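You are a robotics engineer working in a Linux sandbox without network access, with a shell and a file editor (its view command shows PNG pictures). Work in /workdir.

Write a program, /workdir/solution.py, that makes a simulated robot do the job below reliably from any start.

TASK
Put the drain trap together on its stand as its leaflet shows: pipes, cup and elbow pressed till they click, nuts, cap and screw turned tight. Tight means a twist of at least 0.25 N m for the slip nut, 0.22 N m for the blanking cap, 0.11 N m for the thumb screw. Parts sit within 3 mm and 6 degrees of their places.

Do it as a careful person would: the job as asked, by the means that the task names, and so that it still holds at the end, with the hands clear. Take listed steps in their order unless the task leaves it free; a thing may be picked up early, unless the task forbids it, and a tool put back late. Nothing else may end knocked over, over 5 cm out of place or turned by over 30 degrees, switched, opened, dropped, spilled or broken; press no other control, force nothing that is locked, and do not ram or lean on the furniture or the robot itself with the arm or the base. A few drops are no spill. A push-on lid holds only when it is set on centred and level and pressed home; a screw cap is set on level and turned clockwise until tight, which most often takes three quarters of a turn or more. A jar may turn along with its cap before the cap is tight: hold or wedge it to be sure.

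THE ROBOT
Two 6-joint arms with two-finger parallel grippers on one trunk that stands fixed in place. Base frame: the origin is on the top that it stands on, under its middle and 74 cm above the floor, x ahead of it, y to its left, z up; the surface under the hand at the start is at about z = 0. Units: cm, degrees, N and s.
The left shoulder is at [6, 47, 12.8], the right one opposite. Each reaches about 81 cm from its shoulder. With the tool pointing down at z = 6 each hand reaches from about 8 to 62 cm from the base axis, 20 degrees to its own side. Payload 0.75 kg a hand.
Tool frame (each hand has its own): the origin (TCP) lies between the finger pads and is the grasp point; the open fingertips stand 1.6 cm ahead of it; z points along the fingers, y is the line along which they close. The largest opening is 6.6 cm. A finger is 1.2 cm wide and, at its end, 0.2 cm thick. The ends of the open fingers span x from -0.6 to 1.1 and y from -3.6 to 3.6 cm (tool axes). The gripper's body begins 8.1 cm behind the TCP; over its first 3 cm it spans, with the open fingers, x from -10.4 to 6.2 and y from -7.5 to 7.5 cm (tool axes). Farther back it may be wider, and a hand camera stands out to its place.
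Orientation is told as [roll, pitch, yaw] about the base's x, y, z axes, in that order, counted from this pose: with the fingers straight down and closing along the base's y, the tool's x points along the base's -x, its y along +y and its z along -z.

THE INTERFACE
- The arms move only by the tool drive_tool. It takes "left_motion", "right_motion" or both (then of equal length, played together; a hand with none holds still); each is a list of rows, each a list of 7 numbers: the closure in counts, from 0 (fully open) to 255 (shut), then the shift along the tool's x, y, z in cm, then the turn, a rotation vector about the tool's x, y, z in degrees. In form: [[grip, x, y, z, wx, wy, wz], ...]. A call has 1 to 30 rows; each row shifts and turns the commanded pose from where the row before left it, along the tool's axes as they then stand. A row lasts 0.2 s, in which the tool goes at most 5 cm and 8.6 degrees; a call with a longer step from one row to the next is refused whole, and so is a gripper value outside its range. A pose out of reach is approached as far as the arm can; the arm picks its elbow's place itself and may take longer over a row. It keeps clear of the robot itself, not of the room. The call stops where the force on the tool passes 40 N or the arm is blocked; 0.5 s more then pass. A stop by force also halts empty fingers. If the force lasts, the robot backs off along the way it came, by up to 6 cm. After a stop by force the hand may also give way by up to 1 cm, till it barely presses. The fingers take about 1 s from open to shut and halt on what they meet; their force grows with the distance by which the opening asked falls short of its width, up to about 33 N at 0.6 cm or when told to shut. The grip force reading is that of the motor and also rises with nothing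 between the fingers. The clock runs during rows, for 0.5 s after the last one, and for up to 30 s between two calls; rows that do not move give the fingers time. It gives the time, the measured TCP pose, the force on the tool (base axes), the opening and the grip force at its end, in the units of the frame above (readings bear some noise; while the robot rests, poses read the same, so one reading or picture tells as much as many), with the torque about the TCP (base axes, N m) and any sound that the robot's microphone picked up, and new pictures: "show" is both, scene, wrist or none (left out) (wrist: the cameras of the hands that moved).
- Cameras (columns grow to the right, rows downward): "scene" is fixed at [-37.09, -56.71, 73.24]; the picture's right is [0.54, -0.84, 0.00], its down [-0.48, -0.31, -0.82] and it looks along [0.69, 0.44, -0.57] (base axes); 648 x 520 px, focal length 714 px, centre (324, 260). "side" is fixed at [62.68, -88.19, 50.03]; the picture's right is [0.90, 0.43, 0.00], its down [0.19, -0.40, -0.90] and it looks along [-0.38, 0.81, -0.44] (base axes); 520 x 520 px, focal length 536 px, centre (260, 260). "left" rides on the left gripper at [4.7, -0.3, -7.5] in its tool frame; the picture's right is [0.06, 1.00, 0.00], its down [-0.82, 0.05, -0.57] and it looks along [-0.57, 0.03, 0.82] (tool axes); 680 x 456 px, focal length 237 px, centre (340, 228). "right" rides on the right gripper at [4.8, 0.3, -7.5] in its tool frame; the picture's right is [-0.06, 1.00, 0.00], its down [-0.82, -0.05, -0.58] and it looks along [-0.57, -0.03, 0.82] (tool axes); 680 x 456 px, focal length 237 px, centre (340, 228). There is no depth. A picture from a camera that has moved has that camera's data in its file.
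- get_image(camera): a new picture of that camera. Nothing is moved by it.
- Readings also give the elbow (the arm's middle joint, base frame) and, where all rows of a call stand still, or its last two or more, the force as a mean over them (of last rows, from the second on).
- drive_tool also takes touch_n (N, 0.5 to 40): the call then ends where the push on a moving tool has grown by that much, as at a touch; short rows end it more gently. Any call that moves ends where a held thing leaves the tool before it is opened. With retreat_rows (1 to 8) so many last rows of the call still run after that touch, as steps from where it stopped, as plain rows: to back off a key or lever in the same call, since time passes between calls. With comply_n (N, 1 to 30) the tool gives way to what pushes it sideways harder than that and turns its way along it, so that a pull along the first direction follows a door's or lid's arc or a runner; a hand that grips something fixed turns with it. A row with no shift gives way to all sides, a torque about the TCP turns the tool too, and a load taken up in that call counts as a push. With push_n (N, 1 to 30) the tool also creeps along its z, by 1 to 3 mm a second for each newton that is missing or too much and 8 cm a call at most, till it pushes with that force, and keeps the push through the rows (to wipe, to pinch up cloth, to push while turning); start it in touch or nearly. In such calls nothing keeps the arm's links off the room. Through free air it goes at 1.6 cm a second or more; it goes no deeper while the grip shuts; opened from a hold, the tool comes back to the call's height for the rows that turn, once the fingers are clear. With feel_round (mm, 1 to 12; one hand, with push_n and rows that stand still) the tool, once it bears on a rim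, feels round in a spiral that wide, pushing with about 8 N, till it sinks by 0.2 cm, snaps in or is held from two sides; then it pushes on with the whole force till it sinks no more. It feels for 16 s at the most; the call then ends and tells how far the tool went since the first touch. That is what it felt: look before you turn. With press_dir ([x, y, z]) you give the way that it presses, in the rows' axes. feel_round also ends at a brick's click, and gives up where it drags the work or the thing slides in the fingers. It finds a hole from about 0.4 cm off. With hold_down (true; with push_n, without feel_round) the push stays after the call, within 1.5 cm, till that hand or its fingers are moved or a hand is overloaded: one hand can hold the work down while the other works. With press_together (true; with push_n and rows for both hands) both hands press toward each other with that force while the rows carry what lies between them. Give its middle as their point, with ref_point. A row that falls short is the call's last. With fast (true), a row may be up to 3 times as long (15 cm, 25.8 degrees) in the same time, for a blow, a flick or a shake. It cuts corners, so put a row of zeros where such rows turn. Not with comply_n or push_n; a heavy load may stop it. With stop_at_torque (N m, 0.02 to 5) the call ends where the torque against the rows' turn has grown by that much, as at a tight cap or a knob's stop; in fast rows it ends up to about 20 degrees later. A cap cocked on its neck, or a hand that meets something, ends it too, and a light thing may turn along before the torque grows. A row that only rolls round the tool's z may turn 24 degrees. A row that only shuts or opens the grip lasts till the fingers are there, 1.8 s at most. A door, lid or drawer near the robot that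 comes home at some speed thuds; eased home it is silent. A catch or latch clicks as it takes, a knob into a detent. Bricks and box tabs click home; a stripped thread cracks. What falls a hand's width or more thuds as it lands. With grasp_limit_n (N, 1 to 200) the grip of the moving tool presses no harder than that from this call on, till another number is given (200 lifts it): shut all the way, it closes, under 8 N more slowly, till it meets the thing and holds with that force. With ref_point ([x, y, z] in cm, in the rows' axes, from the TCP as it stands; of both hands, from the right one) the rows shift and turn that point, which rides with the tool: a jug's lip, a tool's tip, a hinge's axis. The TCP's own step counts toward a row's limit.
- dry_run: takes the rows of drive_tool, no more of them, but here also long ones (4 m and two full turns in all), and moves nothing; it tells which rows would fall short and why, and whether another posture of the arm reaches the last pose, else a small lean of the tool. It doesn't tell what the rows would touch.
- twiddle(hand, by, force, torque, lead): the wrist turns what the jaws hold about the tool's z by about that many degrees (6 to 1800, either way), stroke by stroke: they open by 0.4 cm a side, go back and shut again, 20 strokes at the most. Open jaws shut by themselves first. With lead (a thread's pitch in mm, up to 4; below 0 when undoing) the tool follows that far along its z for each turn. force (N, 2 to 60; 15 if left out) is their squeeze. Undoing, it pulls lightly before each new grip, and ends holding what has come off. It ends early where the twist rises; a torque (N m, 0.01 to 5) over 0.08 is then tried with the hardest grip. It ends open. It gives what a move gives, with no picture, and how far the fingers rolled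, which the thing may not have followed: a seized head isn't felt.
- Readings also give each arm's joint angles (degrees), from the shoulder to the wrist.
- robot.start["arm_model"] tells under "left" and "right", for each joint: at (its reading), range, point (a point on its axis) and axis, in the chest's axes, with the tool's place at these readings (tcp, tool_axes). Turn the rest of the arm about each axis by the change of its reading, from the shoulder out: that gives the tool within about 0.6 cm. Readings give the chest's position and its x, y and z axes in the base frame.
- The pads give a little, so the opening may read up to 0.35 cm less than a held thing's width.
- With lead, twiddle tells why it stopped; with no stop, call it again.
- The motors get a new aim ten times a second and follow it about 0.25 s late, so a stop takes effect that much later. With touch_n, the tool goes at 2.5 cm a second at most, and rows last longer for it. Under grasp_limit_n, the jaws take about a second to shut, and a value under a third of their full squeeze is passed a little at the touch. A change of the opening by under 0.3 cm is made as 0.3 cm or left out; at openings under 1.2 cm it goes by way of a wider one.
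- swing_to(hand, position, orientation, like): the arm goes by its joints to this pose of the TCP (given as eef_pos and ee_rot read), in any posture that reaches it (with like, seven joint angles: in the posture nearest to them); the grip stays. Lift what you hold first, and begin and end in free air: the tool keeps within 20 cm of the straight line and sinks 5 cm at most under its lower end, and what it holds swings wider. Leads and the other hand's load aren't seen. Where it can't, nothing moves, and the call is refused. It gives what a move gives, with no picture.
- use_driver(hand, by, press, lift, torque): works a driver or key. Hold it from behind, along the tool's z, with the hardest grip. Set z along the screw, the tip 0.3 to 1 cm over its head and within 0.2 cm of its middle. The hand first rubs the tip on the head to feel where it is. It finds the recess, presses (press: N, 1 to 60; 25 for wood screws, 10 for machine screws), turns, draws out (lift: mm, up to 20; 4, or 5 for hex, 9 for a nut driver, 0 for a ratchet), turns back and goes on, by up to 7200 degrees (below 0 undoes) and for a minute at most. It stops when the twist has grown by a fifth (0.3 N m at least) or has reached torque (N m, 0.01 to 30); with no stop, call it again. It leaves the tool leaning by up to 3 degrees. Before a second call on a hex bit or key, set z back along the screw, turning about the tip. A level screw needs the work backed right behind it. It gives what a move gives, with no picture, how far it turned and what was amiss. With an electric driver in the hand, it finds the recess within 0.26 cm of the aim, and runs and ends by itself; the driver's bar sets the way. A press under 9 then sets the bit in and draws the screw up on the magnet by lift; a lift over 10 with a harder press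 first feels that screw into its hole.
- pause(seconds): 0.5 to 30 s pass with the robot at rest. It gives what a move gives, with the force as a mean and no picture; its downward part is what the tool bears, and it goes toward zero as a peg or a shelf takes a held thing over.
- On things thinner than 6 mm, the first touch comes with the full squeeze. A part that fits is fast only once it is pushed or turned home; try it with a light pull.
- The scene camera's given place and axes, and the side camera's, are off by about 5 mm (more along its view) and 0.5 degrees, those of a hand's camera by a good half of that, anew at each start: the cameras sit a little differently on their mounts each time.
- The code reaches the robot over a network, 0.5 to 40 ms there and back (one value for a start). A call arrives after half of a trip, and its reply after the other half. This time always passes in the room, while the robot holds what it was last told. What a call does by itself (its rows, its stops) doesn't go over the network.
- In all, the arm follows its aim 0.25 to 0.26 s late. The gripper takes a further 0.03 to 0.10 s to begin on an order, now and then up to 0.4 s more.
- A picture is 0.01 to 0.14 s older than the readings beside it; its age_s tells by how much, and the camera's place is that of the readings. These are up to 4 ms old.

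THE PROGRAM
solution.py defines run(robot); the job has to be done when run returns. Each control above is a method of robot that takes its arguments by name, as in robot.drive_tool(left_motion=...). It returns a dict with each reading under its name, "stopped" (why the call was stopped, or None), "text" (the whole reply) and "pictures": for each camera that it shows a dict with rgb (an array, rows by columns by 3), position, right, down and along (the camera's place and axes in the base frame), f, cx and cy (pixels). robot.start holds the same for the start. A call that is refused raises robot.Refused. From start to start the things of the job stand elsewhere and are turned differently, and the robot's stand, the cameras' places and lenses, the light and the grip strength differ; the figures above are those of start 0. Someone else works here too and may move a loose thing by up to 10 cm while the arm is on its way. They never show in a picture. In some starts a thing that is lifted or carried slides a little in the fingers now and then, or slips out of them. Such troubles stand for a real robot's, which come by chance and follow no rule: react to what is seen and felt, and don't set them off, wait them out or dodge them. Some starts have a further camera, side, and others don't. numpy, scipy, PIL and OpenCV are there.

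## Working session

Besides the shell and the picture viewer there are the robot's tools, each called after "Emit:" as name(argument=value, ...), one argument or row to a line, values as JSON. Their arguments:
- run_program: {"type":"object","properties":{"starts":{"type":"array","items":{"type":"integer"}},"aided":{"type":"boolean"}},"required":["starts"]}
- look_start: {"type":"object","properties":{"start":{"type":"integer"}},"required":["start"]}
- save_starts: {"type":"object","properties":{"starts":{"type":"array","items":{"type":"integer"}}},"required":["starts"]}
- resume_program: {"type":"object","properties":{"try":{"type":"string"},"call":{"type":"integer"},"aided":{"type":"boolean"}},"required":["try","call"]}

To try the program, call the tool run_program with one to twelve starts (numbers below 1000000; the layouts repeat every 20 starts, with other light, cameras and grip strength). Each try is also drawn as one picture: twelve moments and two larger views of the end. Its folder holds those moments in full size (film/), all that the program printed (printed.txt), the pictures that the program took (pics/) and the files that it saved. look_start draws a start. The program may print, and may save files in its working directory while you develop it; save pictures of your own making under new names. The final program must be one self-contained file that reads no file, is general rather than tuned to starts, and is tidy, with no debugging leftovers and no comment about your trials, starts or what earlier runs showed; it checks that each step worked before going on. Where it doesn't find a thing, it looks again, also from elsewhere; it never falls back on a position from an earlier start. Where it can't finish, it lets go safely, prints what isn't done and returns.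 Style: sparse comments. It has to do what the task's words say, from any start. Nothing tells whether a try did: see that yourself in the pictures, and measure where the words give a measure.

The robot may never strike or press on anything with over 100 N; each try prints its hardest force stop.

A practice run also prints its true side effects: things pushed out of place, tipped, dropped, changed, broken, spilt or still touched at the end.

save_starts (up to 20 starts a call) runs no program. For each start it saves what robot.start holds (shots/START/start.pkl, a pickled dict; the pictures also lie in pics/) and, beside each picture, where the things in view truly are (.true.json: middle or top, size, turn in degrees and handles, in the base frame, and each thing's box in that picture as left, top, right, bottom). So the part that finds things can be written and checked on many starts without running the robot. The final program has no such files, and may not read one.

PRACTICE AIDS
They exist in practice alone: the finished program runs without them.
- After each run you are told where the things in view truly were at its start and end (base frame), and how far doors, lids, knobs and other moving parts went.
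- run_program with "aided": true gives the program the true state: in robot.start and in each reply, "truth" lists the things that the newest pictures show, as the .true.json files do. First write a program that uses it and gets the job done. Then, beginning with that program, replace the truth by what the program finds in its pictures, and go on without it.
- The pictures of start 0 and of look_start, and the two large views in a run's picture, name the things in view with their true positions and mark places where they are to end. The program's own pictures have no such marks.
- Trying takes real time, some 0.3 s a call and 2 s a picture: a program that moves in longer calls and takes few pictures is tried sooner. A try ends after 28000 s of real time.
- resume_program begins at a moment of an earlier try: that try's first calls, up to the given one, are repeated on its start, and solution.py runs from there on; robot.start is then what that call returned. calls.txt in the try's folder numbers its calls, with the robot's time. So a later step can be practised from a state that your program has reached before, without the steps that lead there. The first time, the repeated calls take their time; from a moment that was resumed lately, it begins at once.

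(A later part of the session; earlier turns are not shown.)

```bash
cd /workdir; cat src/a_geom.py src/b_shapes.py src/c_fit.py
```

```text
"""Assembles the drain trap on its stand in the order of its leaflet. Units: cm, radians, N."""
import itertools
import math
import os
import re

for _name in ("OMP_NUM_THREADS", "OPENBLAS_NUM_THREADS"):
    os.environ.setdefault(_name, "1")

import cv2
import numpy as np
from scipy.optimize import linear_sum_assignment
from scipy.spatial import ConvexHull

cv2.setNumThreads(1)
DEG = math.pi / 180
EX, EY, EZ = np.eye(3)
HANDS = ("left", "right")


def note(*words):
    pass


class Trouble(Exception):
    """A step did not work; the caller may try again."""


# ---------------------------------------------------------------- geometry

def norm(v):
    return float(np.linalg.norm(v))


def unit(v):
    return np.asarray(v, float) / max(norm(v), 1e-12)


def cross(a, b):
    return np.array([a[1] * b[2] - a[2] * b[1], a[2] * b[0] - a[0] * b[2], a[0] * b[1] - a[1] * b[0]])


def angle(a, b):
    return math.atan2(norm(cross(a, b)), float(np.dot(a, b)))


def wrap(a):
    return (a + math.pi) % (2 * math.pi) - math.pi


def rot(v):
    return cv2.Rodrigues(np.asarray(v, float))[0]


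def rotvec(R):
    v = np.array([R[2, 1] - R[1, 2], R[0, 2] - R[2, 0], R[1, 0] - R[0, 1]]) / 2
    c = (np.trace(R) - 1) / 2
    if c < -0.9:
        return cv2.Rodrigues(np.ascontiguousarray(R))[0].ravel()
    return unit(v) * math.atan2(norm(v), c)


def align(a, b):
    """The least rotation that takes direction a to direction b."""
    axis = cross(a, b)
    if norm(axis) < 1e-9:
        axis = cross(a, EX if abs(a[0]) < 0.8 else EY)
    return rot(unit(axis) * angle(a, b))


def pose(p=(0, 0, 0), R=None):
    T = np.eye(4)
    T[:3, 3] = p
    if R is not None:
        T[:3, :3] = R
    return T


def inv(T):
    return pose(-T[:3, :3].T @ T[:3, 3], T[:3, :3].T)


def apply(T, X):
    return np.asarray(X, float) @ T[:3, :3].T + T[:3, 3]


def shifted(T, v):
    T = T.copy()
    T[..., :3, 3] += v
    return T


def twist(d, centre):
    """The motion that turns by d[3:] about centre and shifts by d[:3]."""
    R = rot(d[3:])
    return pose(centre + d[:3] - R @ centre, R)


def untwist(T, centre):
    return np.r_[apply(T, centre) - centre, rotvec(T[:3, :3])]


def apart(A, B):
    return norm(A[:3, 3] - B[:3, 3]), norm(rotvec(A[:3, :3].T @ B[:3, :3]))


def spread(shift, turn, R=None):
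    """A pose covariance from deviations (cm and degrees) along the axes R."""
    C = np.diag(np.r_[np.ones(3) * shift, np.ones(3) * turn * DEG] ** 2)
    if R is not None:
        B = np.kron(np.eye(2), R)
        C = B @ C @ B.T
    return C


# ---------------------------------------------------------------- shapes

class Lathe:
    """A turned solid about z. Its outline lists (radius, height[, edge weight]), outside going up."""

    def __init__(self, outline, at=None):
        self.at = np.eye(4) if at is None else at
        self.weight = np.array([p[2] if len(p) > 2 else 1.0 for p in outline])
        self.a = np.array([p[:2] for p in outline], float)
        self.b = np.roll(self.a, -1, 0)
        d = self.b - self.a
        self.normal = np.c_[d[:, 1], -d[:, 0]] / np.linalg.norm(d, axis=1)[:, None]
        self.out = self.normal + np.roll(self.normal, 1, 0)
        self.real = np.maximum(self.a[:, 0], self.b[:, 0]) > 0
        a, d = self.a[self.real], d[self.real]
        dz = np.where(np.abs(d[:, 1]) < 1e-3, 1e-3, d[:, 1])
        self.slope = d[:, 0] / dz
        self.base = a[:, 0] - self.slope * a[:, 1]
        self.low, self.high = np.minimum(a[:, 1], a[:, 1] + dz), np.maximum(a[:, 1], a[:, 1] + dz)
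        self.centre = np.array([0, 0, (self.a[:, 1].min() + self.a[:, 1].max()) / 2])
        self.radius = np.hypot(self.a[:, 0], self.a[:, 1] - self.centre[2]).max() + 0.01

    def hit(self, o, d):
        k, r = self.slope, self.base + self.slope * o[2]
        dz = d[:, 2:]
        A = (d[:, :1] ** 2 + d[:, 1:2] ** 2) - (k * dz) ** 2 + 1e-12
        B = (d[:, :1] * o[0] + d[:, 1:2] * o[1]) - k * r * dz
        D = B * B - A * (o[0] ** 2 + o[1] ** 2 - r * r)
        root = np.sqrt(np.maximum(D, 0))
        best = np.full(len(d), np.inf)
        for t in ((-B - root) / A, (root - B) / A):
            z = o[2] + t * dz
            best = np.minimum(best, np.where((D > 0) & (t > 0) & (z >= self.low) & (z <= self.high), t, np.inf).min(1))
        return best

    def distance(self, P):
        a, d = self.a[self.real], (self.b - self.a)[self.real]
        r, z = np.hypot(P[:, :1], P[:, 1:2]) - a[:, 0], P[:, 2:] - a[:, 1]
        s = np.clip((r * d[:, 0] + z * d[:, 1]) / (d * d).sum(1), 0, 1)
        inside = (((z < 0) != (z < d[:, 1])) & (r < z * self.slope)).sum(1) % 2
        return np.sqrt(((r - s * d[:, 0]) ** 2 + (z - s * d[:, 1]) ** 2).min(1)) * (1 - 2 * inside)

    def skin(self, step):
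        points = []
        for a, b, n in zip(self.a, self.b, self.normal):
            count = int(norm(b - a) / step) + 1 if n[0] > 0.5 else 1
            for r, z in a + np.arange(count)[:, None] / count * (b - a):
                th = np.linspace(0, 2 * math.pi, max(int(2 * math.pi * r / step), 1), endpoint=False)
                points.append(np.c_[r * np.cos(th), r * np.sin(th), z + 0 * th])
        return apply(self.at, np.concatenate(points))

    def edges(self, eye, step):
        """Points, tangents, outward nudges and weights of the rims and of the outline seen from eye."""
        parts = []
        for (r, z), out, w in zip(self.a, self.out, self.weight):
            if r > 0 and w > 0:
                n = int(min(max(2 * math.pi * r / step, 10), 72))
                th = np.arange(n) * (2 * math.pi / n)
                c, s, one = np.cos(th), np.sin(th), np.ones(n)
                parts.append(np.stack([r * c, r * s, z * one, -s, c, 0 * one, out[0] * c, out[0] * s, out[1] * one, w * one], 1))
        rho, facing = max(math.hypot(eye[0], eye[1]), 1e-6), math.atan2(eye[1], eye[0])
        for a, b, n in zip(self.a, self.b, self.normal):
            length = math.hypot(*(b - a))
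            if n[0] < 0.2 or length < 0.5 * step or a[0] + b[0] == 0:
                continue
            c = (a[0] - n[1] * (eye[2] - a[1]) / n[0]) / rho
            if abs(c) < 1:
                m = int(min(max(length / step, 1), 30))
                rz = a + ((np.arange(m) + 0.5) / m)[:, None] * (b - a)
                t = (b - a) / length
                for th in (facing - math.acos(c), facing + math.acos(c)):
                    c1, s1 = math.cos(th), math.sin(th)
                    rest = np.tile([t[0] * c1, t[0] * s1, t[1], n[0] * c1, n[0] * s1, n[1], 1.0], (m, 1))
                    parts.append(np.column_stack([rz[:, 0] * c1, rz[:, 0] * s1, rz[:, 1], rest]))
        return np.concatenate(parts) if parts else np.zeros((0, 10))


class Box:
    """A block between two corners; top, foot and sides weight its edges."""

    def __init__(self, low, high, top=1.0, foot=0.5, sides=0.0, at=None):
        self.at = np.eye(4) if at is None else at
        self.low, self.high = np.array(low, float), np.array(high, float)
        self.weights = top, foot, sides
        self.centre = (self.low + self.high) / 2
        self.radius = norm(self.high - self.low) / 2 + 0.01

    def hit(self, o, d):
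        d = np.where(np.abs(d) < 1e-9, 1e-9, d)
        a, b = (self.low - o) / d, (self.high - o) / d
        near, far = np.minimum(a, b).max(1), np.maximum(a, b).min(1)
        return np.where((near < far) & (near > 0), near, np.inf)

    def distance(self, P):
        d = np.maximum(self.low - P, P - self.high)
        return np.linalg.norm(np.maximum(d, 0), axis=1) + np.minimum(d.max(1), 0)

    def edges(self, eye, step):
        half, parts = (self.high - self.low) / 2, []
        for i, j, k in ((0, 1, 2), (1, 0, 2), (2, 0, 1)):
            n = int(min(max(half[i] / step, 2), 1500))
            for sj in (-1, 1):
                for sk in (-1, 1):
                    w = self.weights[2 if i == 2 else 0 if sk > 0 else 1]
                    if w > 0:
                        e = np.zeros((n, 10))
                        e[:, i] = half[i] * ((np.arange(n) + 0.5) * 2 / n - 1)
                        e[:, j], e[:, k] = sj * half[j], sk * half[k]
                        e[:, :3] += self.centre
                        e[:, 3 + i], e[:, 6 + j], e[:, 6 + k], e[:, 9] = 1, sj, sk, w
                        parts.append(e)
        return np.concatenate(parts) if parts else np.zeros((0, 10))


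class Hull:
    """The convex solid round some points."""

    def __init__(self, points):
        self.at, self.centre = np.eye(4), np.mean(points, 0)
        self.radius = np.linalg.norm(points - self.centre, axis=1).max() + 0.01
        self.planes = np.unique(ConvexHull(points).equations.round(3), axis=0)

    def hit(self, o, d):
        closing = d @ self.planes[:, :3].T
        t = -(self.planes[:, :3] @ o + self.planes[:, 3]) / np.where(np.abs(closing) < 1e-9, 1e-9, closing)
        near, far = np.where(closing < 0, t, -np.inf).max(1), np.where(closing >= 0, t, np.inf).min(1)
        return np.where((near < far) & (near > 0), near, np.inf)

    def distance(self, P):
        return (P @ self.planes[:, :3].T + self.planes[:, 3]).max(1)


def rod(a, b, r, w=0.0):
    a, b = np.array(a, float), np.array(b, float)
    n = norm(b - a)
    return Lathe([(0, 0), (r, 0, w), (r, n, w), (0, n)], pose(a, align(EZ, b - a)))


def place(shapes, T):
    return [(s, T @ s.at) for s in shapes]


def cast(solids, eye, d):
    """For rays eye + t * d, the least t at which each meets one of the placed shapes."""
    t = np.full(len(d), np.inf)
    dd = np.einsum("ij,ij->i", d, d)
    for shape, T in solids:
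        c = T[:3, :3] @ shape.centre + T[:3, 3] - eye
        near = np.flatnonzero(c @ c - (d @ c) ** 2 / dd < shape.radius ** 2)
        if len(near):
            t[near] = np.minimum(t[near], shape.hit((eye - T[:3, 3]) @ T[:3, :3], d[near] @ T[:3, :3]))
    return t


def clearance(solids, P, radii=0.0, far=2.0):
    """For sets of balls P (sets, balls, 3), each set's least distance to the placed shapes, up to far."""
    flat = P.reshape(-1, 3)
    r = np.broadcast_to(radii, P.shape[:-1]).ravel()
    best, square, reach = np.full(len(flat), far), np.einsum("ij,ij->i", flat, flat), r + far
    for shape, T in solids:
        c = T[:3, :3] @ shape.centre + T[:3, 3]
        near = np.flatnonzero(square - 2 * flat @ c + c @ c < (shape.radius + reach) ** 2)
        if len(near):
            best[near] = np.minimum(best[near], shape.distance((flat[near] - T[:3, 3]) @ T[:3, :3]) - r[near])
    return best.reshape(P.shape[:-1]).min(-1)


def spread_over(T, X):
    """Points X (m, 3) under each of the poses T (n, 4, 4)."""
    return X @ np.swapaxes(T[:, :3, :3], 1, 2) + T[:, None, :3, 3]


def place_all(solids, T):
    return [(shape, T @ at) for shape, at in solids]


# ---------------------------------------------------------------- pictures and edge fitting

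class View:
    """One picture with its camera's pose T; free marks the pixels that no finger covers."""

    def __init__(self, picture, T=None):
        self.rgb = picture["rgb"]
        self.f, self.c = picture["f"], np.array([picture["cx"], picture["cy"]]) - 0.5
        if T is None:
            u, _, vt = np.linalg.svd(np.column_stack([picture[k] for k in ("right", "down", "along")]))
            T = pose(picture["position"], u @ vt)
        self.T = T
        self.free = np.zeros(self.rgb.shape[:2], np.uint8)
        self.free[2:-2, 2:-2] = 1
        self._tensor = self._maps = None
        self.ignored = ()

    @property
    def eye(self):
        return self.T[:3, 3]

    def project(self, X):
        P = (np.asarray(X) - self.eye) @ self.T[:3, :3]
        return P[..., :2] / np.maximum(P[..., 2:], 0.3) * self.f + self.c, P[..., 2]

    def rays(self, uv):
        uv = np.asarray(uv, float)
        return np.concatenate([(uv - self.c) / self.f, np.ones(uv.shape[:-1] + (1,))], -1) @ self.T[:3, :3].T

    def on_level(self, uv, z):
        d = self.rays(uv)
        return self.eye + d * (z - self.eye[2]) / np.minimum(d[..., 2:], -1e-3)

    def look_up(self, image, uv):
        ij = np.clip(np.rint(uv).astype(int), 0, [image.shape[1] - 1, image.shape[0] - 1])
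        return image[ij[..., 1], ij[..., 0]]

    def tensor(self):
        if self._tensor is None:
            img = cv2.GaussianBlur(np.sqrt(self.rgb.astype(np.float32) + 40) * 26, (0, 0), 0.6)
            gx, gy = (cv2.Scharr(img, -1, i, 1 - i, scale=1 / 32) for i in (1, 0))
            mean = np.full((1, 3), 1 / 3, np.float32)
            self._tensor = cv2.merge([cv2.transform(a * b, mean) for a, b in ((gx, gx), (gx, gy), (gy, gy))])
            for u, v in self.ignored:
                cv2.circle(self._tensor, (int(u), int(v)), 2, (0, 0, 0), -1)
        return self._tensor

    def maps(self):
        """Half-size maps of how near an edge of each of eight directions is."""
        if self._maps is None:
            J = self.tensor()
            a, b = J[..., 0] - J[..., 2], 2 * J[..., 1]
            size = np.sqrt(a * a + b * b)
            ridge = size > 0.75 * cv2.dilate(size, np.ones((3, 3), np.uint8))
            strength = (size / (size + 40) * ridge * self.free).astype(np.float32)
            a, b = a / (size + 1e-6), b / (size + 1e-6)
            maps = []
            for k in range(8):
                m = strength * np.clip(3 * (a * math.cos(k * math.pi / 4) + b * math.sin(k * math.pi / 4)) - 1.8, 0, 1)
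                m = cv2.dilate(m, np.ones((3, 3), np.uint8))[::2, ::2]
                maps.append(np.maximum(m, 0.6 * cv2.dilate(m, np.ones((3, 3), np.uint8))))
            self._maps = np.array(maps)
        return self._maps

    def lighten(self):
        self._tensor = self._maps = None

    def edges(self, solids, blockers=(), step=3.0):
        """The visible edge points of placed shapes: places, tangents and weights."""
        found = []
        for shape, T in solids:
            eye = (self.eye - T[:3, 3]) @ T[:3, :3]
            e = shape.edges(eye, step * max(norm(eye - shape.centre), 6) / self.f)
            e[:, :9] = (e[:, :9].reshape(-1, 3) @ T[:3, :3].T).reshape(-1, 9)
            e[:, :3] += T[:3, 3]
            found.append(e)
        e = np.concatenate(found)
        uv, depth = self.project(e[:, :3])
        e = e[(depth > 2) & (self.look_up(self.free, uv) > 0)]
        e = e[cast(list(solids) + list(blockers), self.eye, e[:, :3] + 0.012 * e[:, 6:9] - self.eye) > 0.999]
        return e[:, :3], e[:, 3:6], e[:, 9]

    def lines(self, X, tangent, centre):
        """Pixels, edge normals, and how the pixels move with a twist about centre."""
        uv, depth = self.project(X)
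        R = self.T[:3, :3]
        G = (R.T[None, :2] * self.f - (uv - self.c)[:, :, None] * R[:, 2]) / depth[:, None, None]
        t = np.einsum("nij,nj->ni", G, tangent)
        n = np.c_[-t[:, 1], t[:, 0]] / (np.linalg.norm(t, axis=1)[:, None] + 1e-9)
        return uv, n, np.concatenate([G, np.cross((X - centre)[:, None], G)], 2)

    def peaks(self, uv, n, reach):
        """Offsets and strengths of the four best edges along each normal."""
        d = np.arange(-reach - 1, reach + 2, dtype=np.float32)
        at = (uv[:, None] + d[:, None] * n[:, None]).astype(np.float32)
        J = cv2.remap(self.tensor(), at, None, cv2.INTER_LINEAR, borderMode=cv2.BORDER_REPLICATE)
        nx, ny = n[:, :1], n[:, 1:]
        across = J[..., 0] * nx * nx + 2 * J[..., 1] * nx * ny + J[..., 2] * ny * ny
        g = np.sqrt(np.maximum(across, 0))
        clean = np.maximum(3 * across - 2 * (J[..., 0] + J[..., 2]), 0)[:, 1:-1]
        a, b, c = g[:, :-2], g[:, 1:-1], g[:, 2:]
        strength = ((b >= a) & (b > c)) * clean / (clean + 25) * (0.6 + 0.4 * clean / (clean + 300))
        strength = strength * cv2.remap(self.free, at, None, cv2.INTER_NEAREST)[:, 1:-1]
        offset = d[1:-1] + np.clip(0.5 * (c - a) / np.maximum(2 * b - a - c, 1e-6), -0.5, 0.5)
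        best = np.argsort(-strength, 1)[:, :4]
        return np.take_along_axis(offset, best, 1), np.take_along_axis(strength, best, 1)


class Fit:
    def __init__(self, T, C=None, score=0.0, count=0, cost=0.0):
        self.T, self.C, self.score, self.count, self.cost = T, C, score, count, cost


def refine(views, edges_of, T, C, start=None, reach=6, rounds=3):
    """Moves a model from start till its edges lie on the pictures'; (T, C) is what was known before."""
    centre, info = T[:3, 3].copy(), np.linalg.inv(C)
    now = T if start is None else start
    fit = Fit(now, C)
    for left in range(rounds, 0, -1):
        rows = []
        for view in views:
            X, tangent, w = edges_of(view, now)
            if len(X):
                uv, n, G = view.lines(X, tangent, centre)
                rows.append((np.einsum("ni,nij->nj", n, G), w, *view.peaks(uv, n, 3 + (reach if left > 1 else 0))))
        if not rows:
            return Fit(now, C)
        J, w, offset, strength = (np.concatenate(a) for a in zip(*rows))
        gone, d = untwist(now @ inv(T), centre), np.zeros(6)
        widest = max(0.5 * reach * (left - 1) / max(rounds - 1, 1), 1.0)
        for sigma in np.geomspace(widest, max(0.5 * widest, 0.7), 5):
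            r = offset - (J @ d)[:, None]
            like = strength * np.exp(-0.5 * (r / sigma) ** 2)
            share = like / (0.15 + like.sum(1, keepdims=True)) * (w / (2.0 * sigma ** 2 + 1.0))[:, None]
            H = info + (J * share.sum(1)[:, None]).T @ J
            d = np.linalg.solve(H, J.T @ (share * offset).sum(1) - info @ gone)
        now = twist(d, centre) @ now
        match = (strength * np.exp(-0.5 * (offset - (J @ d)[:, None]) ** 2)).max(1)
        fit = Fit(now, np.linalg.inv(H), float(match @ w / w.sum()), float(w.sum()), float((gone + d) @ info @ (gone + d)))
    return fit


def search(views, edges_of, T, C, tries=1500, keep=3, reach=4):
    """Like refine, for a model that may lie many pixels off: samples the uncertainty first."""
    centre, rng = T[:3, 3], np.random.default_rng(0)
    root, tables = np.linalg.cholesky(C), []
    for view in views:
        X, tangent, w = edges_of(view, T)
        if len(X):
            k = np.linspace(0, len(X) - 1, min(len(X), 220)).astype(int)
            uv, n, G = view.lines(X[k], tangent[k], centre)
            way = np.rint(np.arctan2(n[:, 1], n[:, 0]) * 8 / math.pi).astype(int) % 8
            tables.append((view.maps(), way, (uv / 2 + 0.5).astype(np.float32), (G @ root / 2).astype(np.float32),
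                           w[k] * len(X) / len(k)))
    if not tables:
        return Fit(T, C)
    total = sum(t[4].sum() for t in tables)

    def merit(Z):
        value = 0
        for maps, way, uv, G, w in tables:
            ij = ((G.reshape(-1, 6) @ Z.T.astype(np.float32)).reshape(len(G), 2, -1) + uv[:, :, None]).astype(np.int32)
            value = value + w @ maps[way[:, None], np.clip(ij[:, 1], 0, maps.shape[1] - 1), np.clip(ij[:, 0], 0, maps.shape[2] - 1)]
        return value / total - 0.004 * (Z * Z).sum(1)

    G = np.concatenate([t[3] for t in tables]).reshape(-1, 6)
    value, vectors = np.linalg.eigh(G.T @ G * 2 / len(G))
    pixels = 2 * np.sqrt(np.maximum(value, 1e-9))
    Z = rng.normal(size=(tries, 6)) * np.where(pixels > 2.5, 1.2, 0) @ vectors.T
    Z[0] = 0
    for jitter in (3.0, 2.0, 1.2):
        Z = Z[np.argsort(-merit(Z))[:40]]
        steps = rng.normal(size=(400, 6)) * np.minimum(jitter / pixels, 0.5) @ vectors.T
        Z = np.r_[Z, np.repeat(Z, 10, 0) + steps]
    chosen = []
    for z in Z[np.argsort(-merit(Z))[:120]]:
        if len(chosen) < keep and all(norm((z - other) @ vectors * pixels) > 3.5 for other in chosen):
            chosen.append(z)
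    fits = [refine(views, edges_of, T, C, twist(root @ z, centre) @ T, reach) for z in chosen]
    return max(fits, key=lambda fit: fit.score - 0.003 * fit.cost)


def edges_for(shapes, blockers=(), step=3.0):
    return lambda view, T: view.edges(place(shapes, T), blockers, step)
```

```bash
cd /workdir; cat src/d_hand.py src/e_kin.py src/f_parts.py src/g_arm.py
```

```text
# ---------------------------------------------------------------- the hand

# Points of one finger in tool axes, with y counted outward from its gripping face.
FINGER_EDGES = np.array([[(0.67, 0, 1.555), (0.0, 0, 1.535)], [(-0.18, 0.017, 1.26), (-2.37, 0.63, -4.77)],
                         [(0.96, -0.03, 1.49), (1.81, 1.84, -2.73)]])
FINGER_HULL = np.array([(0.85, 0, 1.58), (-0.15, 0, 1.55), (-2.7, 0.7, -5.7), (2.25, 2.4, -4.0), (1.95, 0.55, -3.85),
                        (2.55, 0.6, -5.9), (2.5, 7, -4.8), (-2.7, 7, -6.5)])


def finger_points(points, gap, side):
    return (points + [0, gap / 2, 0]) * [1, side, 1]


def finger_edges(view, T):
    X, tangent = [], []
    for side in (-1, 1):
        for (a, b), n in zip(finger_points(FINGER_EDGES, view.gap, side), (10, 40, 30)):
            X.append(np.linspace(a, b, n))
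            tangent.append(np.tile(unit(b - a), (n, 1)))
    X = np.concatenate(X)
    return apply(T, X), np.concatenate(tangent) @ T[:3, :3].T, np.ones(len(X))


def hand_view(picture, mount, tool, gap):
    view = View(picture, mount)
    for side in (-1, 1):
        hull = cv2.convexHull(np.rint(view.project(finger_points(FINGER_HULL, gap, side))[0]).astype(np.int32))
        cv2.fillConvexPoly(view.free, hull, 0)
        cv2.polylines(view.free, [hull], True, 0, 5)
    view.T = tool @ mount
    return view


# Sections of a finger: z, least and most x, least and most y.
SECTIONS = np.array([(1.56, -0.2, 0.85, 0, 0.2), (0.8, -0.45, 1.05, 0.03, 0.55), (0, -0.65, 1.25, 0.1, 0.85), (-1, -1, 1.45, 0.2, 1.3),
                     (-2, -1.4, 1.65, 0.3, 1.75), (-3.2, -1.8, 2.0, 0.4, 2.25), (-4.7, -2.4, 2.55, 0.55, 2.6), (-6.6, -2.4, 2.4, 0.55, 2.6)])
FINGER = np.array([(x, y, s[0]) for s in SECTIONS for x, y in ((s[1], s[3]), (s[2], s[3]), (s[1], s[4]), (s[2], s[4]),
                                                               ((s[1] + s[2]) / 2, s[4]))])
FINGER_SOLIDS = {side: Hull(FINGER * [1, side, 1]) for side in (-1, 1)}
BODY_SOLIDS = [Box((-2.3, -7.6, -10.6), (2.3, 7.6, -7.6)), Box((-3.6, -2.6, -22), (2.6, 2.6, -10.6)), Box((2.3, -0.8, -9.3), (6.3, 0.8, -7.2)),
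               Box((-12.3, -2.3, -15), (-3.6, 2.3, -9.9))]
BODY_BALLS = np.array([(x, y, -9.1, 2.0) for x in (-0.7, 0.7) for y in (-6.2, -4, -2, 0, 2, 4, 6.2)] + [
    (-9.2, 0, -12.4, 3.7), (-4.5, 0, -12.5, 2.4), (5.2, 0, -8.2, 1.3), (3.3, 0, -8.5, 1.1), (-0.7, 0, -12.5, 3.3), (0, 0, -16.5, 3.6),
    (0, 0, -20, 4.2)])


def hand_balls(gap):
    """Centres and radii, with a margin, of balls that cover the hand."""
    margin = 0.08 + 0.06 * (1.56 - FINGER[:, 2])
    return (np.vstack([finger_points(FINGER, gap, -1), finger_points(FINGER, gap, 1), BODY_BALLS[:, :3]]),
            np.r_[margin, margin, BODY_BALLS[:, 3] + 0.5])


def hand_solids(T, gap):
    return place(BODY_SOLIDS, T) + [(solid, T @ pose((0, side * gap / 2, 0))) for side, solid in FINGER_SOLIDS.items()]


# ---------------------------------------------------------------- arm kinematics

UPPER, FORE, WRIST = np.array([5.955, 0, 30.0]), 30.0, 19.98
LIMITS = np.array([(-75, 75), (-100, 68), (20, 138), (-170, 170), (-102, 123), (-171, 171)]) * DEG
DOWN = np.diag([-1.0, 1.0, -1.0])


def turns(axis, a):
    """Rotation matrices about one coordinate axis for an array of angles."""
    a = np.asarray(a, float)
    R = np.zeros(a.shape + (3, 3))
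    i, j = (axis + 1) % 3, (axis + 2) % 3
    R[..., axis, axis] = 1
    R[..., i, i] = R[..., j, j] = np.cos(a)
    R[..., j, i] = np.sin(a)
    R[..., i, j] = -R[..., j, i]
    return R


def chain(shoulder, q):
    """Tool poses, elbows, wrists and joint axes for joint angles q (..., 6)."""
    q = np.asarray(q, float)
    pan = turns(2, q[..., 0])
    fore = pan @ turns(1, q[..., 1] + q[..., 2])
    rolled = fore @ turns(2, q[..., 3])
    R = rolled @ turns(1, q[..., 4]) @ turns(2, q[..., 5])
    elbow = shoulder + pan @ turns(1, q[..., 1]) @ UPPER
    wrist = elbow + FORE * fore[..., 2]
    T = np.zeros(q.shape[:-1] + (4, 4))
    T[..., :3, :3], T[..., :3, 3], T[..., 3, 3] = R, wrist + WRIST * R[..., 2], 1
    axes = np.stack([pan[..., 2], pan[..., 1], pan[..., 1], fore[..., 2], rolled[..., 1], R[..., 2]], -2)
    return T, elbow, wrist, axes


def jacobian(shoulder, q):
    T, elbow, wrist, axes = chain(shoulder, q)
    levers = T[:3, 3] - np.array([shoulder, shoulder, elbow, wrist, wrist, wrist])
    return np.c_[np.cross(axes, levers), axes].T


def solve(shoulder, T, flip=False):
    """Joint angles for tool poses T (..., 4, 4); beyond reach the elbow comes out under its limit."""
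    w = T[..., :3, 3] - WRIST * T[..., :3, 2] - shoulder
    r, upper, lean = np.hypot(w[..., 0], w[..., 1]), norm(UPPER), math.atan2(UPPER[0], UPPER[2])
    bend = np.arccos(np.clip((r * r + w[..., 2] ** 2 - upper ** 2 - FORE ** 2) / (2 * upper * FORE), -1, 1))
    q0 = np.arctan2(w[..., 1], w[..., 0])
    q1 = np.arctan2(r, w[..., 2]) - np.arctan2(FORE * np.sin(bend), upper + FORE * np.cos(bend)) - lean
    R = np.swapaxes(turns(2, q0) @ turns(1, q1 + bend + lean), -1, -2) @ T[..., :3, :3]
    s = -1 if flip else 1
    return np.stack([q0, q1, bend + lean, np.arctan2(s * R[..., 1, 2], s * R[..., 0, 2]),
                     s * np.arccos(np.clip(R[..., 2, 2], -1, 1)), np.arctan2(s * R[..., 2, 1], -s * R[..., 2, 0])], -1)


# ---------------------------------------------------------------- the stand and the parts

BOARD_TOP = 0.9
INLET, OUTLET, BRANCH = np.array([0, 1.07, 10.95]), np.array([0, -7.46, 10.95]), np.array([0, 8.59, 9.48])
BOARD = Box((-8, -34, 0), (18, 34, BOARD_TOP), 1, 0.3)
PLATE = Box((-5, -12, BOARD_TOP), (5, 12, 1.88), 1, 0.5)
SOCKET = [(0, -3.6, 0), (2.08, -3.6, 0), (2.08, -2.0, 0), (2.17, -2.0, 0.3), (2.17, -0.14), (2.06, 0, 0.4), (1.8, 0, 0.4),
          (1.64, -0.15), (1.64, -2.0, 0.4), (0, -2.0)]
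SPOUT = [(0, -2.8, 0), (1.28, -2.8, 0), (1.28, -1.3, 0), (1.37, -1.25, 0), (1.37, -0.3, 0.3), (1.26, 0), (0.66, 0, 0.5),
         (0.66, 0.12, 0), (0.55, 0.23, 0.5), (0, 0.23)]
BEND = [(0, (INLET[1] + OUTLET[1]) / 2 + 4.265 * math.cos(a), 8.3 - 4.265 * math.sin(a)) for a in np.linspace(0, math.pi, 5)]
PIPEWORK = ([rod(a, b, 2.0) for a, b in zip(BEND, BEND[1:])] + [rod((0, 1, 5.6), (0, 9.4, 5.0), 1.2), rod((0, 8.6, 5), (0, 8.6, 7), 1.2),
            Box((-1.2, 7.2, 1.9), (1.2, 9.2, 4.2)), Box((-2.3, -4.6, 1.9), (2.3, -1.8, 3.6))])
MOUTHS = [Lathe(SOCKET, pose(INLET)), Lathe(SOCKET, pose(OUTLET)), Lathe(SPOUT, pose(BRANCH))]
HOLDER = Lathe([(0, 0.9, 0), (0.98, 0.9, 0.3), (0.98, 2.2, 0.5), (0, 2.2)], pose((13.55, 0.05, 0)))
PEGS = [shape for y, r, bar in ((28, 1.45, 2.2), (-28, 1.45, 2.2), (20, 1.72, 3.0), (-20, 0.5, 1.45))
        for shape in (rod((-3.5, y, 0.9), (-3.5, y, 2.1), r), Box((-4.1, y - bar, 0.9), (-2.9, y + bar, 1.8)))]
LEAFLETS = Box((0, -64, -3), (12, 64, 29.8), at=pose((25.1, 0, 0), turns(1, math.atan(0.5))))
BASKET = Box((-10.2, -71, 0), (21.4, -44, 8.5))
TABLE, WALL = Box((-60, -120, -9), (60, 120, 0)), Box((-60, 64, 0), (60, 90, 120))
MOUTH_SOLIDS = place(MOUTHS, np.eye(4))
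STAND = place([PLATE], np.eye(4)) + MOUTH_SOLIDS
LANDMARKS = place([BOARD, HOLDER], np.eye(4)) + STAND
SCREENS = place(PIPEWORK, np.eye(4))
ROOM = place(PEGS + [TABLE, WALL, LEAFLETS, BASKET, Box((-5, -66, 8), (16, -49, 12))], np.eye(4))


PEGGED = [(name, pose((-3.5, y, z))) for name, y, z in (("branch washer", -20, 2.0), ("pipe seal", 28, 2.1), ("pipe seal", -28, 2.1), ("waste gasket", 20, 2.0))]
UNSEEN = place([Box((-9, -46, 0), (27, 46, 6.5)), Box((-4, -12, 0), (4, 12, 13))], np.eye(4))


def ground(P):
    """The height of what bears a loose part, under points P."""
    x, y = P[..., 0], P[..., 1]
    z = np.where((np.abs(x - 5) < 13) & (np.abs(y) < 34), BOARD_TOP, 0)
    return np.maximum(np.where((np.abs(x) < 5) & (np.abs(y) < 12), 1.88, z), (x - 25.1) * 2)


class Part:
    """A part of the trap, with its frame at its middle and z up as it is fitted. Heights given here count from its foot.

    A hold is (height, width, depth of that spot in the fingers). The part is brought to its seat from the height
    lift above it, and let go at the height start."""

    def __init__(self, name, colour, kind, outline, holds, seat, lift, start=0.0, torque=0.0, squeeze=200):
        self.name, self.colour, self.kind, self.lift, self.start = name, colour, kind, lift, start
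        self.torque, self.squeeze = torque, squeeze
        self.half = max(p[1] for p in outline) / 2
        self.radius = max(p[0] for p in outline)
        self.size = math.hypot(self.radius, self.half)
        self.shapes = [Lathe(outline, pose((0, 0, -self.half)))]
        self.skin = self.shapes[0].skin(0.9)
        self.seat = pose(np.add(seat, (0, 0, self.half)))
        self.spins = np.arange(24) * 15 * DEG
        self.holds = [(pose((0, 0, height - self.half)), width, depth) for height, width, depth in holds]
        self.tilts, self.lean, self.sink = np.r_[-7, 7, np.arange(-165, 181, 15)] * DEG, 50 * DEG, 0.0
        self.T = self.in_hand = self.host = self.top = None
        self.placed = self.clicked = self.done = self.slender = False
        self.leeway, self.tried = 0.6, []

    def finished(self):
        return self.done if self.kind in ("push", "thread") else self.placed

    def solids(self, T=None):
        return place(self.shapes, self.T if T is None else T)


def ring(inner, outer, thick):
    return [(inner, 0, 0.3), (outer, 0, 0.5), (outer, thick), (inner, thick)]


def pipe(length):
    return [(1.12, 0), (1.47, 0, 0.5), (1.6, 0.15, 0.5), (1.6, length - 1.2), (1.34, length - 1.2, 0.5), (1.34, length), (1.12, length)]


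def make_seal(mouth, length):
    """A seal is too soft to be held across; it is pinched by its wall."""
    seal = Part("pipe seal", "blue", "ring", ring(1.66, 2.05, 0.6), [], mouth, length - 1.2, length - 1.85)
    seal.holds = [(pose((0, y, 0.25)), 0.38, 1.56) for y in (-1.85, 1.85)]
    seal.tilts, seal.sink = np.array([-21, -14, -7, 0, 7, 14, 21]) * DEG, 0.45
    return seal


def make_gasket():
    gasket = Part("waste gasket", "black", "ring", ring(1.93, 2.86, 0.4), [], INLET + 9 * EZ, 1.5, 0.1, squeeze=12)
    gasket.holds = [(pose((0, y, 0.35)), 0.8, 1.56) for y in (-2.4, 2.4)]
    gasket.tilts, gasket.sink = np.arange(-12, 13, 6) * DEG, 0.55
    return gasket


def make_elbow():
    outline = [(0, 1.2), (1.4, 1.2, 0), (1.4, 0), (1.76, 0), (1.76, 2.05, 0.4), (1.76, 3.9, 0.5), (1.05, 4.6, 0.7), (0, 4.6)]
    elbow = Part("outlet elbow", "grey", "push", outline, [(3.0, 3.52, 0.6)], OUTLET + 3 * EZ, 2.2)
    spout = pose((0, 0, 2.9 - elbow.half), align(EZ, EX))
    elbow.shapes.append(Lathe([(0, 1, 0), (1.5, 1, 0), (1.5, 3.22), (1.25, 3.22), (1.25, 1.9, 0), (0, 1.9)], spout))
    elbow.skin = np.vstack([shape.skin(0.9) for shape in elbow.shapes])
    spots = [(elbow.holds[0][0], 3.52, 0.6, 180), (pose((0, 0, 0.7 - elbow.half)), 3.52, 0.6, 30), (spout @ pose((0, 0, 2.7)), 3.0, 0.6, 30),
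             (pose((0, 0, 0.45 - elbow.half)), 3.52, 0.95, 30), (spout @ pose((0, 0, 2.9)), 3.0, 0.95, 30)]
    elbow.holds = [(F @ pose(R=turns(2, a * DEG)), width, depth) for F, width, depth, step in spots for a in range(0, 360, step)]
    elbow.seat[:3, :3], elbow.spins = turns(2, -math.pi / 2), np.zeros(1)
    return elbow


def make_parts():
    nut = [(2.23, 0), (2.6, 0), (2.6, 1.97), (1.64, 1.97), (1.64, 1.7, 0.3), (2.23, 1.7, 0)]
    cap = [(0, 1.4), (1.42, 1.4, 0), (1.42, 0), (1.78, 0), (1.78, 1.75, 0.7), (1.65, 1.88, 0.5), (0, 1.88)]
    cup = [(0.33, 1.3, 0), (1.38, 1.3, 0), (1.38, 0), (1.8, 0), (1.8, 2.06, 0.3), (2.67, 2.06), (2.67, 4.0), (1.88, 4.0, 0.3), (1.88, 4.24, 0.5),
           (1.72, 4.24), (1.72, 2.7, 0.5), (0.33, 2.7)]
    flange = [(0.36, 0, 0.3), (1.62, 0), (1.62, 1.3, 0.3), (2.9, 1.3, 0.5), (2.9, 1.5), (2.8, 1.6, 0.5), (1.5, 1.6), (1.42, 1.5, 0.3), (1.42, 0.3, 0.3),
              (0.36, 0.3)]
    dome = [(0, 3.3), (1.14, 3.3, 0), (1.14, 0), (1.45, 0, 0.4), (1.45, 1.38), (1.45, 3.15, 0.4), (1.45, 3.58), (1.26, 3.8), (0, 3.8)]
    screw = [(0, 0), (0.28, 0), (0.28, 1.05, 0.3), (0.56, 1.05), (0.56, 2.6, 0.3), (0.87, 2.6), (0.87, 4.1), (0, 4.1)]
    stacks = ((INLET, 8.2), (OUTLET, 6.2))
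    parts = [Part("branch washer", "red", "ring", ring(0.73, 1.27, 0.4), [(0.2, 2.54, 1.1)], BRANCH, 1.5, squeeze=5),
             Part("long pipe", "white", "push", pipe(8.2), [(z, 3.2, 0.6) for z in (6.0, 4.6, 3.0, 1.4)] + [(z, 3.2, 1.15) for z in (5.6, 1.6)], INLET - 2 * EZ, 3.0),
             Part("short pipe", "grey", "push", pipe(6.2), [(z, 3.2, 0.6) for z in (4.0, 2.7, 1.2)] + [(z, 3.2, 1.15) for z in (3.9, 1.2)], OUTLET - 2 * EZ, 3.0),
             Part("blanking cap", "black", "thread", cap, [(1.05, 3.5, 0.8), (1.3, 3.5, 1.1)], BRANCH - EZ, 2.6, 0.95, 0.22),
             *[make_seal(mouth, length) for mouth, length in stacks],
             *[Part("slip nut", "white", "thread", nut, [(1.1, 5.1, 0.8), (1.3, 5.1, 1.1)], mouth - 1.1 * EZ, length + 0.1, length - 4.5, 0.25) for mouth, length in stacks],
             Part("waste cup", "white", "push", cup, [(3.1, 5.34, 0.7), (1.0, 3.6, 0.7)], INLET + 5 * EZ, 2.2),
             make_elbow(),
             make_gasket(),
             Part("waste flange", "metal", "lay", flange, [(1.45, 5.7, 1.1), (0.5, 3.24, 0.9)], INLET + 8.1 * EZ, 2.5),
             Part("thumb screw", "brass", "thread", screw, [(3.4, 1.74, 0.9), (3.4, 1.74, 1.2), (1.8, 1.12, 1.25)], INLET + 7.35 * EZ, 2.1, 0.6, 0.11),
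             Part("strainer dome", "metal", "lay", dome, [(2.8, 2.9, 0.7), (1.2, 2.9, 0.7), (2.6, 2.9, 1.15)], INLET + 8.4 * EZ, 4.0)]
    for k, host in ((4, 1), (5, 2), (6, 1), (7, 2), (8, 1), (9, 2), (10, 8), (11, 8), (12, 11), (13, 11)):
        parts[k].host = parts[host]
    for k, top in ((1, (7.0, 3.7, True)), (2, (5.0, 3.7, True)), (8, (4.0, 4.3, False)), (9, (4.6, 0.6, False))):
        parts[k].top = top
    parts[6].leeway = parts[7].leeway = 0.9
    parts[12].lean, parts[12].slender = 6.5 * DEG, True
    for part in parts:
        grid = np.random.default_rng(0).uniform(-part.size, part.size, (20000, 3))
        part.balance = grid[clearance(part.solids(np.eye(4)), grid[:, None]) < 0].mean(0) * ((1, 0, 1) if len(part.spins) == 1 else EZ)
    return parts


# ---------------------------------------------------------------- one arm

FRICTION = np.array([0.12, 0.92, 0.36, 0.2, 0.28, 0.2]) * DEG
SAG = np.array([0, -0.22, 0.03, 0, 0, 0]) * DEG
WANDER = np.r_[np.ones(3) * 0.05, np.ones(3) * 0.12 * DEG]
OPEN = 6.6


def read_pose(reply, hand):
    roll, pitch, yaw = np.array(reply[hand + "_ee_rot"]) * DEG
    return pose(reply[hand + "_eef_pos"], turns(2, yaw) @ turns(1, pitch) @ turns(0, roll) @ DOWN)


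def counts(gap):
    return float(np.clip(255 * (1 - gap / OPEN), 0, 255))


class Arm:
    """Drives one arm in the stand's frame, and learns from its camera how its readings are off."""

    def __init__(self, robot, name, sounds):
        self.robot, self.name, self.side = robot, name, 1 if name == "left" else -1
        start = robot.start
        self.shoulder = np.round(np.add(start["chest position"], start["arm_model"][name]["point"][1]), 1)
        self.take(start)
        self.reset_aim()
        self.grip, self.opening, self.held, self.width, self.sounds = counts(self.gap), OPEN, None, 0.0, sounds
        self.given_mount = inv(self.read) @ View(start["pictures"][name]).T
        self.mount, self.mount_spread = self.given_mount, spread(0.25, 0.25)
        # joint zeros, the shoulder's place, and a lasting and a passing error of the tool
        self.state = np.r_[np.zeros(6), self.shoulder, np.zeros(12)]
        self.doubt = np.diag(np.r_[np.array([1.2, 1, 1, 2.5, 2.5, 2.5]) * DEG, 1.4, 1.4, 0.3, 0.1, 0.1, 0.1, np.ones(3) * 0.3 * DEG, WANDER] ** 2)
        self.seen_at, self.wood = self.read, None

    def take(self, reply):
        self.read = read_pose(reply, self.name)
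        self.q = solve(self.shoulder, self.read)
        self.gap, self.angles = reply[self.name + "_finger_gap"], list(reply[self.name + "_joint angles"])
        self.force = np.array(reply.get(self.name + "_mean force", reply[self.name + "_wrist_force"]))
        self.twist = float(-self.read[:3, 2] @ reply[self.name + "_torque"])

    def hold(self, part, in_hand):
        self.held, self.width, part.in_hand = part, self.gap, in_hand

    @property
    def joints(self):
        return self.q + self.state[:6]

    @property
    def tool(self):
        return self.forward(self.joints)

    def tip(self):
        d = self.state[9:15] + self.state[15:]
        return pose(d[:3], rot(d[3:]))

    def forward(self, joints):
        return chain(self.state[6:9], joints)[0] @ self.tip()

    def inverse(self, T):
        return solve(self.state[6:9], T @ inv(self.tip()))

    def room(self, joints):
        """How far the joints are from their limits; below zero they are out of reach."""
        q = joints - self.state[:6]
        return np.minimum(q - LIMITS[:, 0], LIMITS[:, 1] - q).min(-1)

    def within_reach(self, T):
        wrist = apply(T, (0, 0, -WRIST)) - self.state[6:9]
        return shifted(T, wrist * (min(1, 60.1 / norm(wrist)) - 1))

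    def leaned(self, T, point=(0, 0, 1)):
        """The pose T, leaning about a point of the tool as far as it takes to be within reach."""
        centre = apply(T, point)
        axis = unit(cross(apply(T, (0, 0, -WRIST)) - centre, self.state[6:9] - centre))
        for lean in np.arange(0, 30, 0.5) * DEG:
            L = twist(np.r_[0, 0, 0, axis * lean], centre) @ T
            if norm(apply(L, (0, 0, -WRIST)) - self.state[6:9]) < 60.2:
                break
        return L

    def learn_mount(self, picture):
        view = View(picture, self.mount)
        view.gap = self.gap
        fit = search([view], finger_edges, np.eye(4), self.mount_spread)
        if fit.score > 0.45:
            self.mount, self.mount_spread = inv(fit.T) @ self.mount, fit.C + spread(0.02, 0.03)

    def look(self, landmarks, blockers, picture=None):
        """A picture whose camera pose is fitted to the landmarks; view.sure is the quality of that fit."""
        picture = picture or self.robot.get_image(camera=self.name)["pictures"][self.name]
        self.read = View(picture).T @ inv(self.given_mount)
        self.q = solve(self.shoulder, self.read)
        way, turn = apart(self.read, self.seen_at)
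        self.seen_at, keep = self.read, math.exp(-way / 10 - turn / 0.5)
        fade = np.r_[np.ones(15), np.ones(6) * keep]
        fade_in = np.r_[np.ones(6) * 0.03 * DEG, np.zeros(9), WANDER] ** 2 * (1.1 - keep * keep)
        self.state, self.doubt = self.state * fade, self.doubt * np.outer(fade, fade) + np.diag(fade_in)
        tool = self.tool
        view, centre = hand_view(picture, self.mount, tool, self.gap), pose(tool[:3, 3])
        axes = np.kron(np.eye(2), tool[:3, :3])
        F = np.hstack([jacobian(self.state[6:9], self.joints), np.eye(6)[:, :3], axes, axes])
        C = F @ self.doubt @ F.T
        rough = np.trace(C[3:, 3:]) > (1.2 * DEG) ** 2

        def edges_of(_, T):
            return view.edges(place_all(landmarks, T @ inv(centre)), place_all(blockers, T @ inv(centre)) + near, 4.0)

        near = place(self.held.shapes, tool @ self.held.in_hand) if self.held else []
        fit = search([view], edges_of, centre, C + spread(0.05, 0.2), 8000 if rough else 600, 6 if rough else 2)
        view.sure = fit.score if fit.count > 25 else 0.0
        if view.sure > (0.42 if rough else 0.3):
            before = np.linalg.inv(C + spread(0.05, 0.2))
            d = untwist(inv(fit.T @ inv(centre)), tool[:3, 3])
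            gained = np.linalg.inv(fit.C) - before
            mix = self.doubt @ F.T @ np.linalg.inv(np.eye(6) + gained @ C)
            self.state = self.state + mix @ np.linalg.solve(fit.C, d)
            self.doubt = self.doubt - mix @ gained @ F @ self.doubt
            for _ in range(2):
                rest = untwist(twist(F @ mix @ np.linalg.solve(fit.C, d), tool[:3, 3]) @ tool @ inv(self.tool), tool[:3, 3])
                self.state = self.state + self.doubt @ F.T @ np.linalg.solve(F @ self.doubt @ F.T, rest)
            view.T = self.tool @ self.mount
        return view

    def loosen(self):
        """Allows for the stand's having been pushed or turned a little."""
        B = np.zeros((len(self.state), 3))
        B[6, 0] = B[7, 1] = 0.12
        B[[0, 6, 7], 2] = np.array([1, -self.state[7], self.state[6]]) * 0.3 * DEG
        self.doubt = self.doubt + B @ B.T

    def send(self, rows, **options):
        reply = self.robot.drive_tool(**{self.name + "_motion": [[float(v) for v in row] for row in rows]}, **options)
        self.take(reply)
        self.sounds += re.findall(r"snap|pop|thud|crack", " ".join(re.findall(r"heard: (.*)", reply["text"])))
        if reply["stopped"] or "push_n" in options or "comply_n" in options:
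            self.reset_aim()
        if self.held and ("left the tool" in reply["text"] or self.gap < 0.4 * self.width):
            part, self.held = self.held, None
            part.T = part.T if part.placed else None
            raise Trouble("the %s has slipped out of the fingers" % part.name)
        return reply

    def reset_aim(self):
        self.aim, self.slack, self.adrift = self.q.copy(), SAG.copy(), True

    def fix_aim(self):
        """After a stop the commanded pose is known only roughly; a swing to it makes it exact again."""
        if self.adrift:
            T = chain(self.shoulder, self.aim)[0]
            R = T[:3, :3] @ DOWN
            angles = math.atan2(R[2, 1], R[2, 2]), -math.asin(R[2, 0]), math.atan2(R[1, 0], R[0, 0])
            try:
                reply = self.robot.swing_to(hand=self.name, position=T[:3, 3].tolist(), orientation=[a / DEG for a in angles], like=self.angles)
            except self.robot.Refused:
                return
            self.take(reply)
            self.slack, self.adrift = SAG.copy(), bool(reply["stopped"])

    def rows(self, aims):
        rows = []
        poses = chain(self.shoulder, np.vstack([self.aim, aims]))[0]
        for A, B in zip(poses, poses[1:]):
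            step = inv(A) @ B
            d = np.r_[step[:3, 3], rotvec(step[:3, :3]) / DEG]
            n = int(max(norm(d[:3]) / 4.9, norm(d[3:]) / 8.5)) + 1
            rows += [[self.grip, *(rot(-i / n * d[3:] * DEG) @ d[:3] / n), *(d[3:] / n)] for i in range(n)]
        self.aim = aims[-1]
        return rows

    def follow(self, path, rest=0, touching=False, **options):
        """Drives through joint angles, a row each, leading every joint by its friction."""
        path = np.asarray(path) - self.state[:6]
        lead, aims, was = self.aim - self.q - self.slack, [], self.q
        for step, q in zip(np.diff(path, axis=0, prepend=[was]), path):
            lead = np.clip(lead + step * FRICTION / (0.06 * DEG), -FRICTION, FRICTION)
            aims.append(q + self.slack + lead)
        rows = self.rows(np.array(aims)) + [[self.grip] + [0] * 6] * rest
        for i in range(0, len(rows), 30):
            reply = self.send(rows[i:i + 30], **options)
            if reply["stopped"]:
                return reply
        if touching:
            return reply
        lag = self.aim - self.q - self.slack
        moved = ((self.q - was) * lead > 0) & (np.abs(self.q - was) > 0.15 * DEG) & (np.abs(lead) > 0.9 * FRICTION)
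        amiss = lag - np.where(moved, lead, np.clip(lag, -FRICTION, FRICTION))
        self.slack = self.slack + np.clip(np.where(np.abs(amiss) > FRICTION, 0.8, 0.45) * amiss, -1.5 * DEG, 1.5 * DEG)
        return reply

    def line(self, T, step=1.5):
        """Joint angles along the straight way to T, eased in and out."""
        now = self.tool
        way, turn = apart(now, T)
        n = int(max(way / step, turn / (5 * DEG))) + 2
        d = untwist(T @ inv(now), now[:3, 3])
        return self.inverse(np.array([twist(d * s, now[:3, 3]) @ now for s in eased(n)]))

    def glide(self, T, step=1.5, **options):
        path = self.line(T, step)
        if self.room(path).min() < -4 * DEG:
            raise Trouble("out of reach")
        return self.follow(path, **options)

    def settle(self, T, within=0.1, point=(0, 0, 0), scale=(1, 1, 1), tries=4):
        """Glides till a point of the tool is near its place."""
        for _ in range(tries):
            off = norm((apply(T, point) - apply(self.tool, point)) * scale)
            if off < within and apart(T, self.tool)[1] < 1.2 * DEG:
                break
            self.glide(T, rest=1)
        return norm((apply(T, point) - apply(self.tool, point)) * scale)

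    def roll(self, degrees, step, **options):
        count = math.ceil(abs(degrees) / step)
        for n in [25] * (count // 25) + [count % 25]:
            self.aim = self.aim + [0, 0, 0, 0, 0, degrees * DEG * n / count]
            reply = self.send([[self.grip, 0, 0, 0, 0, 0, degrees / count]] * n + [[self.grip] + [0] * 6] * 2, **options)
            if reply["stopped"]:
                break
        return reply

    def relax(self):
        self.send(self.rows((self.q + self.slack)[None]))

    def fingers(self, gap, limit=200):
        self.grip = counts(gap)
        return self.send([[self.grip] + [0] * 6] * 2, grasp_limit_n=limit)


def eased(n):
    s = np.arange(1, n + 1) / n
    return s - 0.7 * np.sin(2 * math.pi * s) / (2 * math.pi)
```

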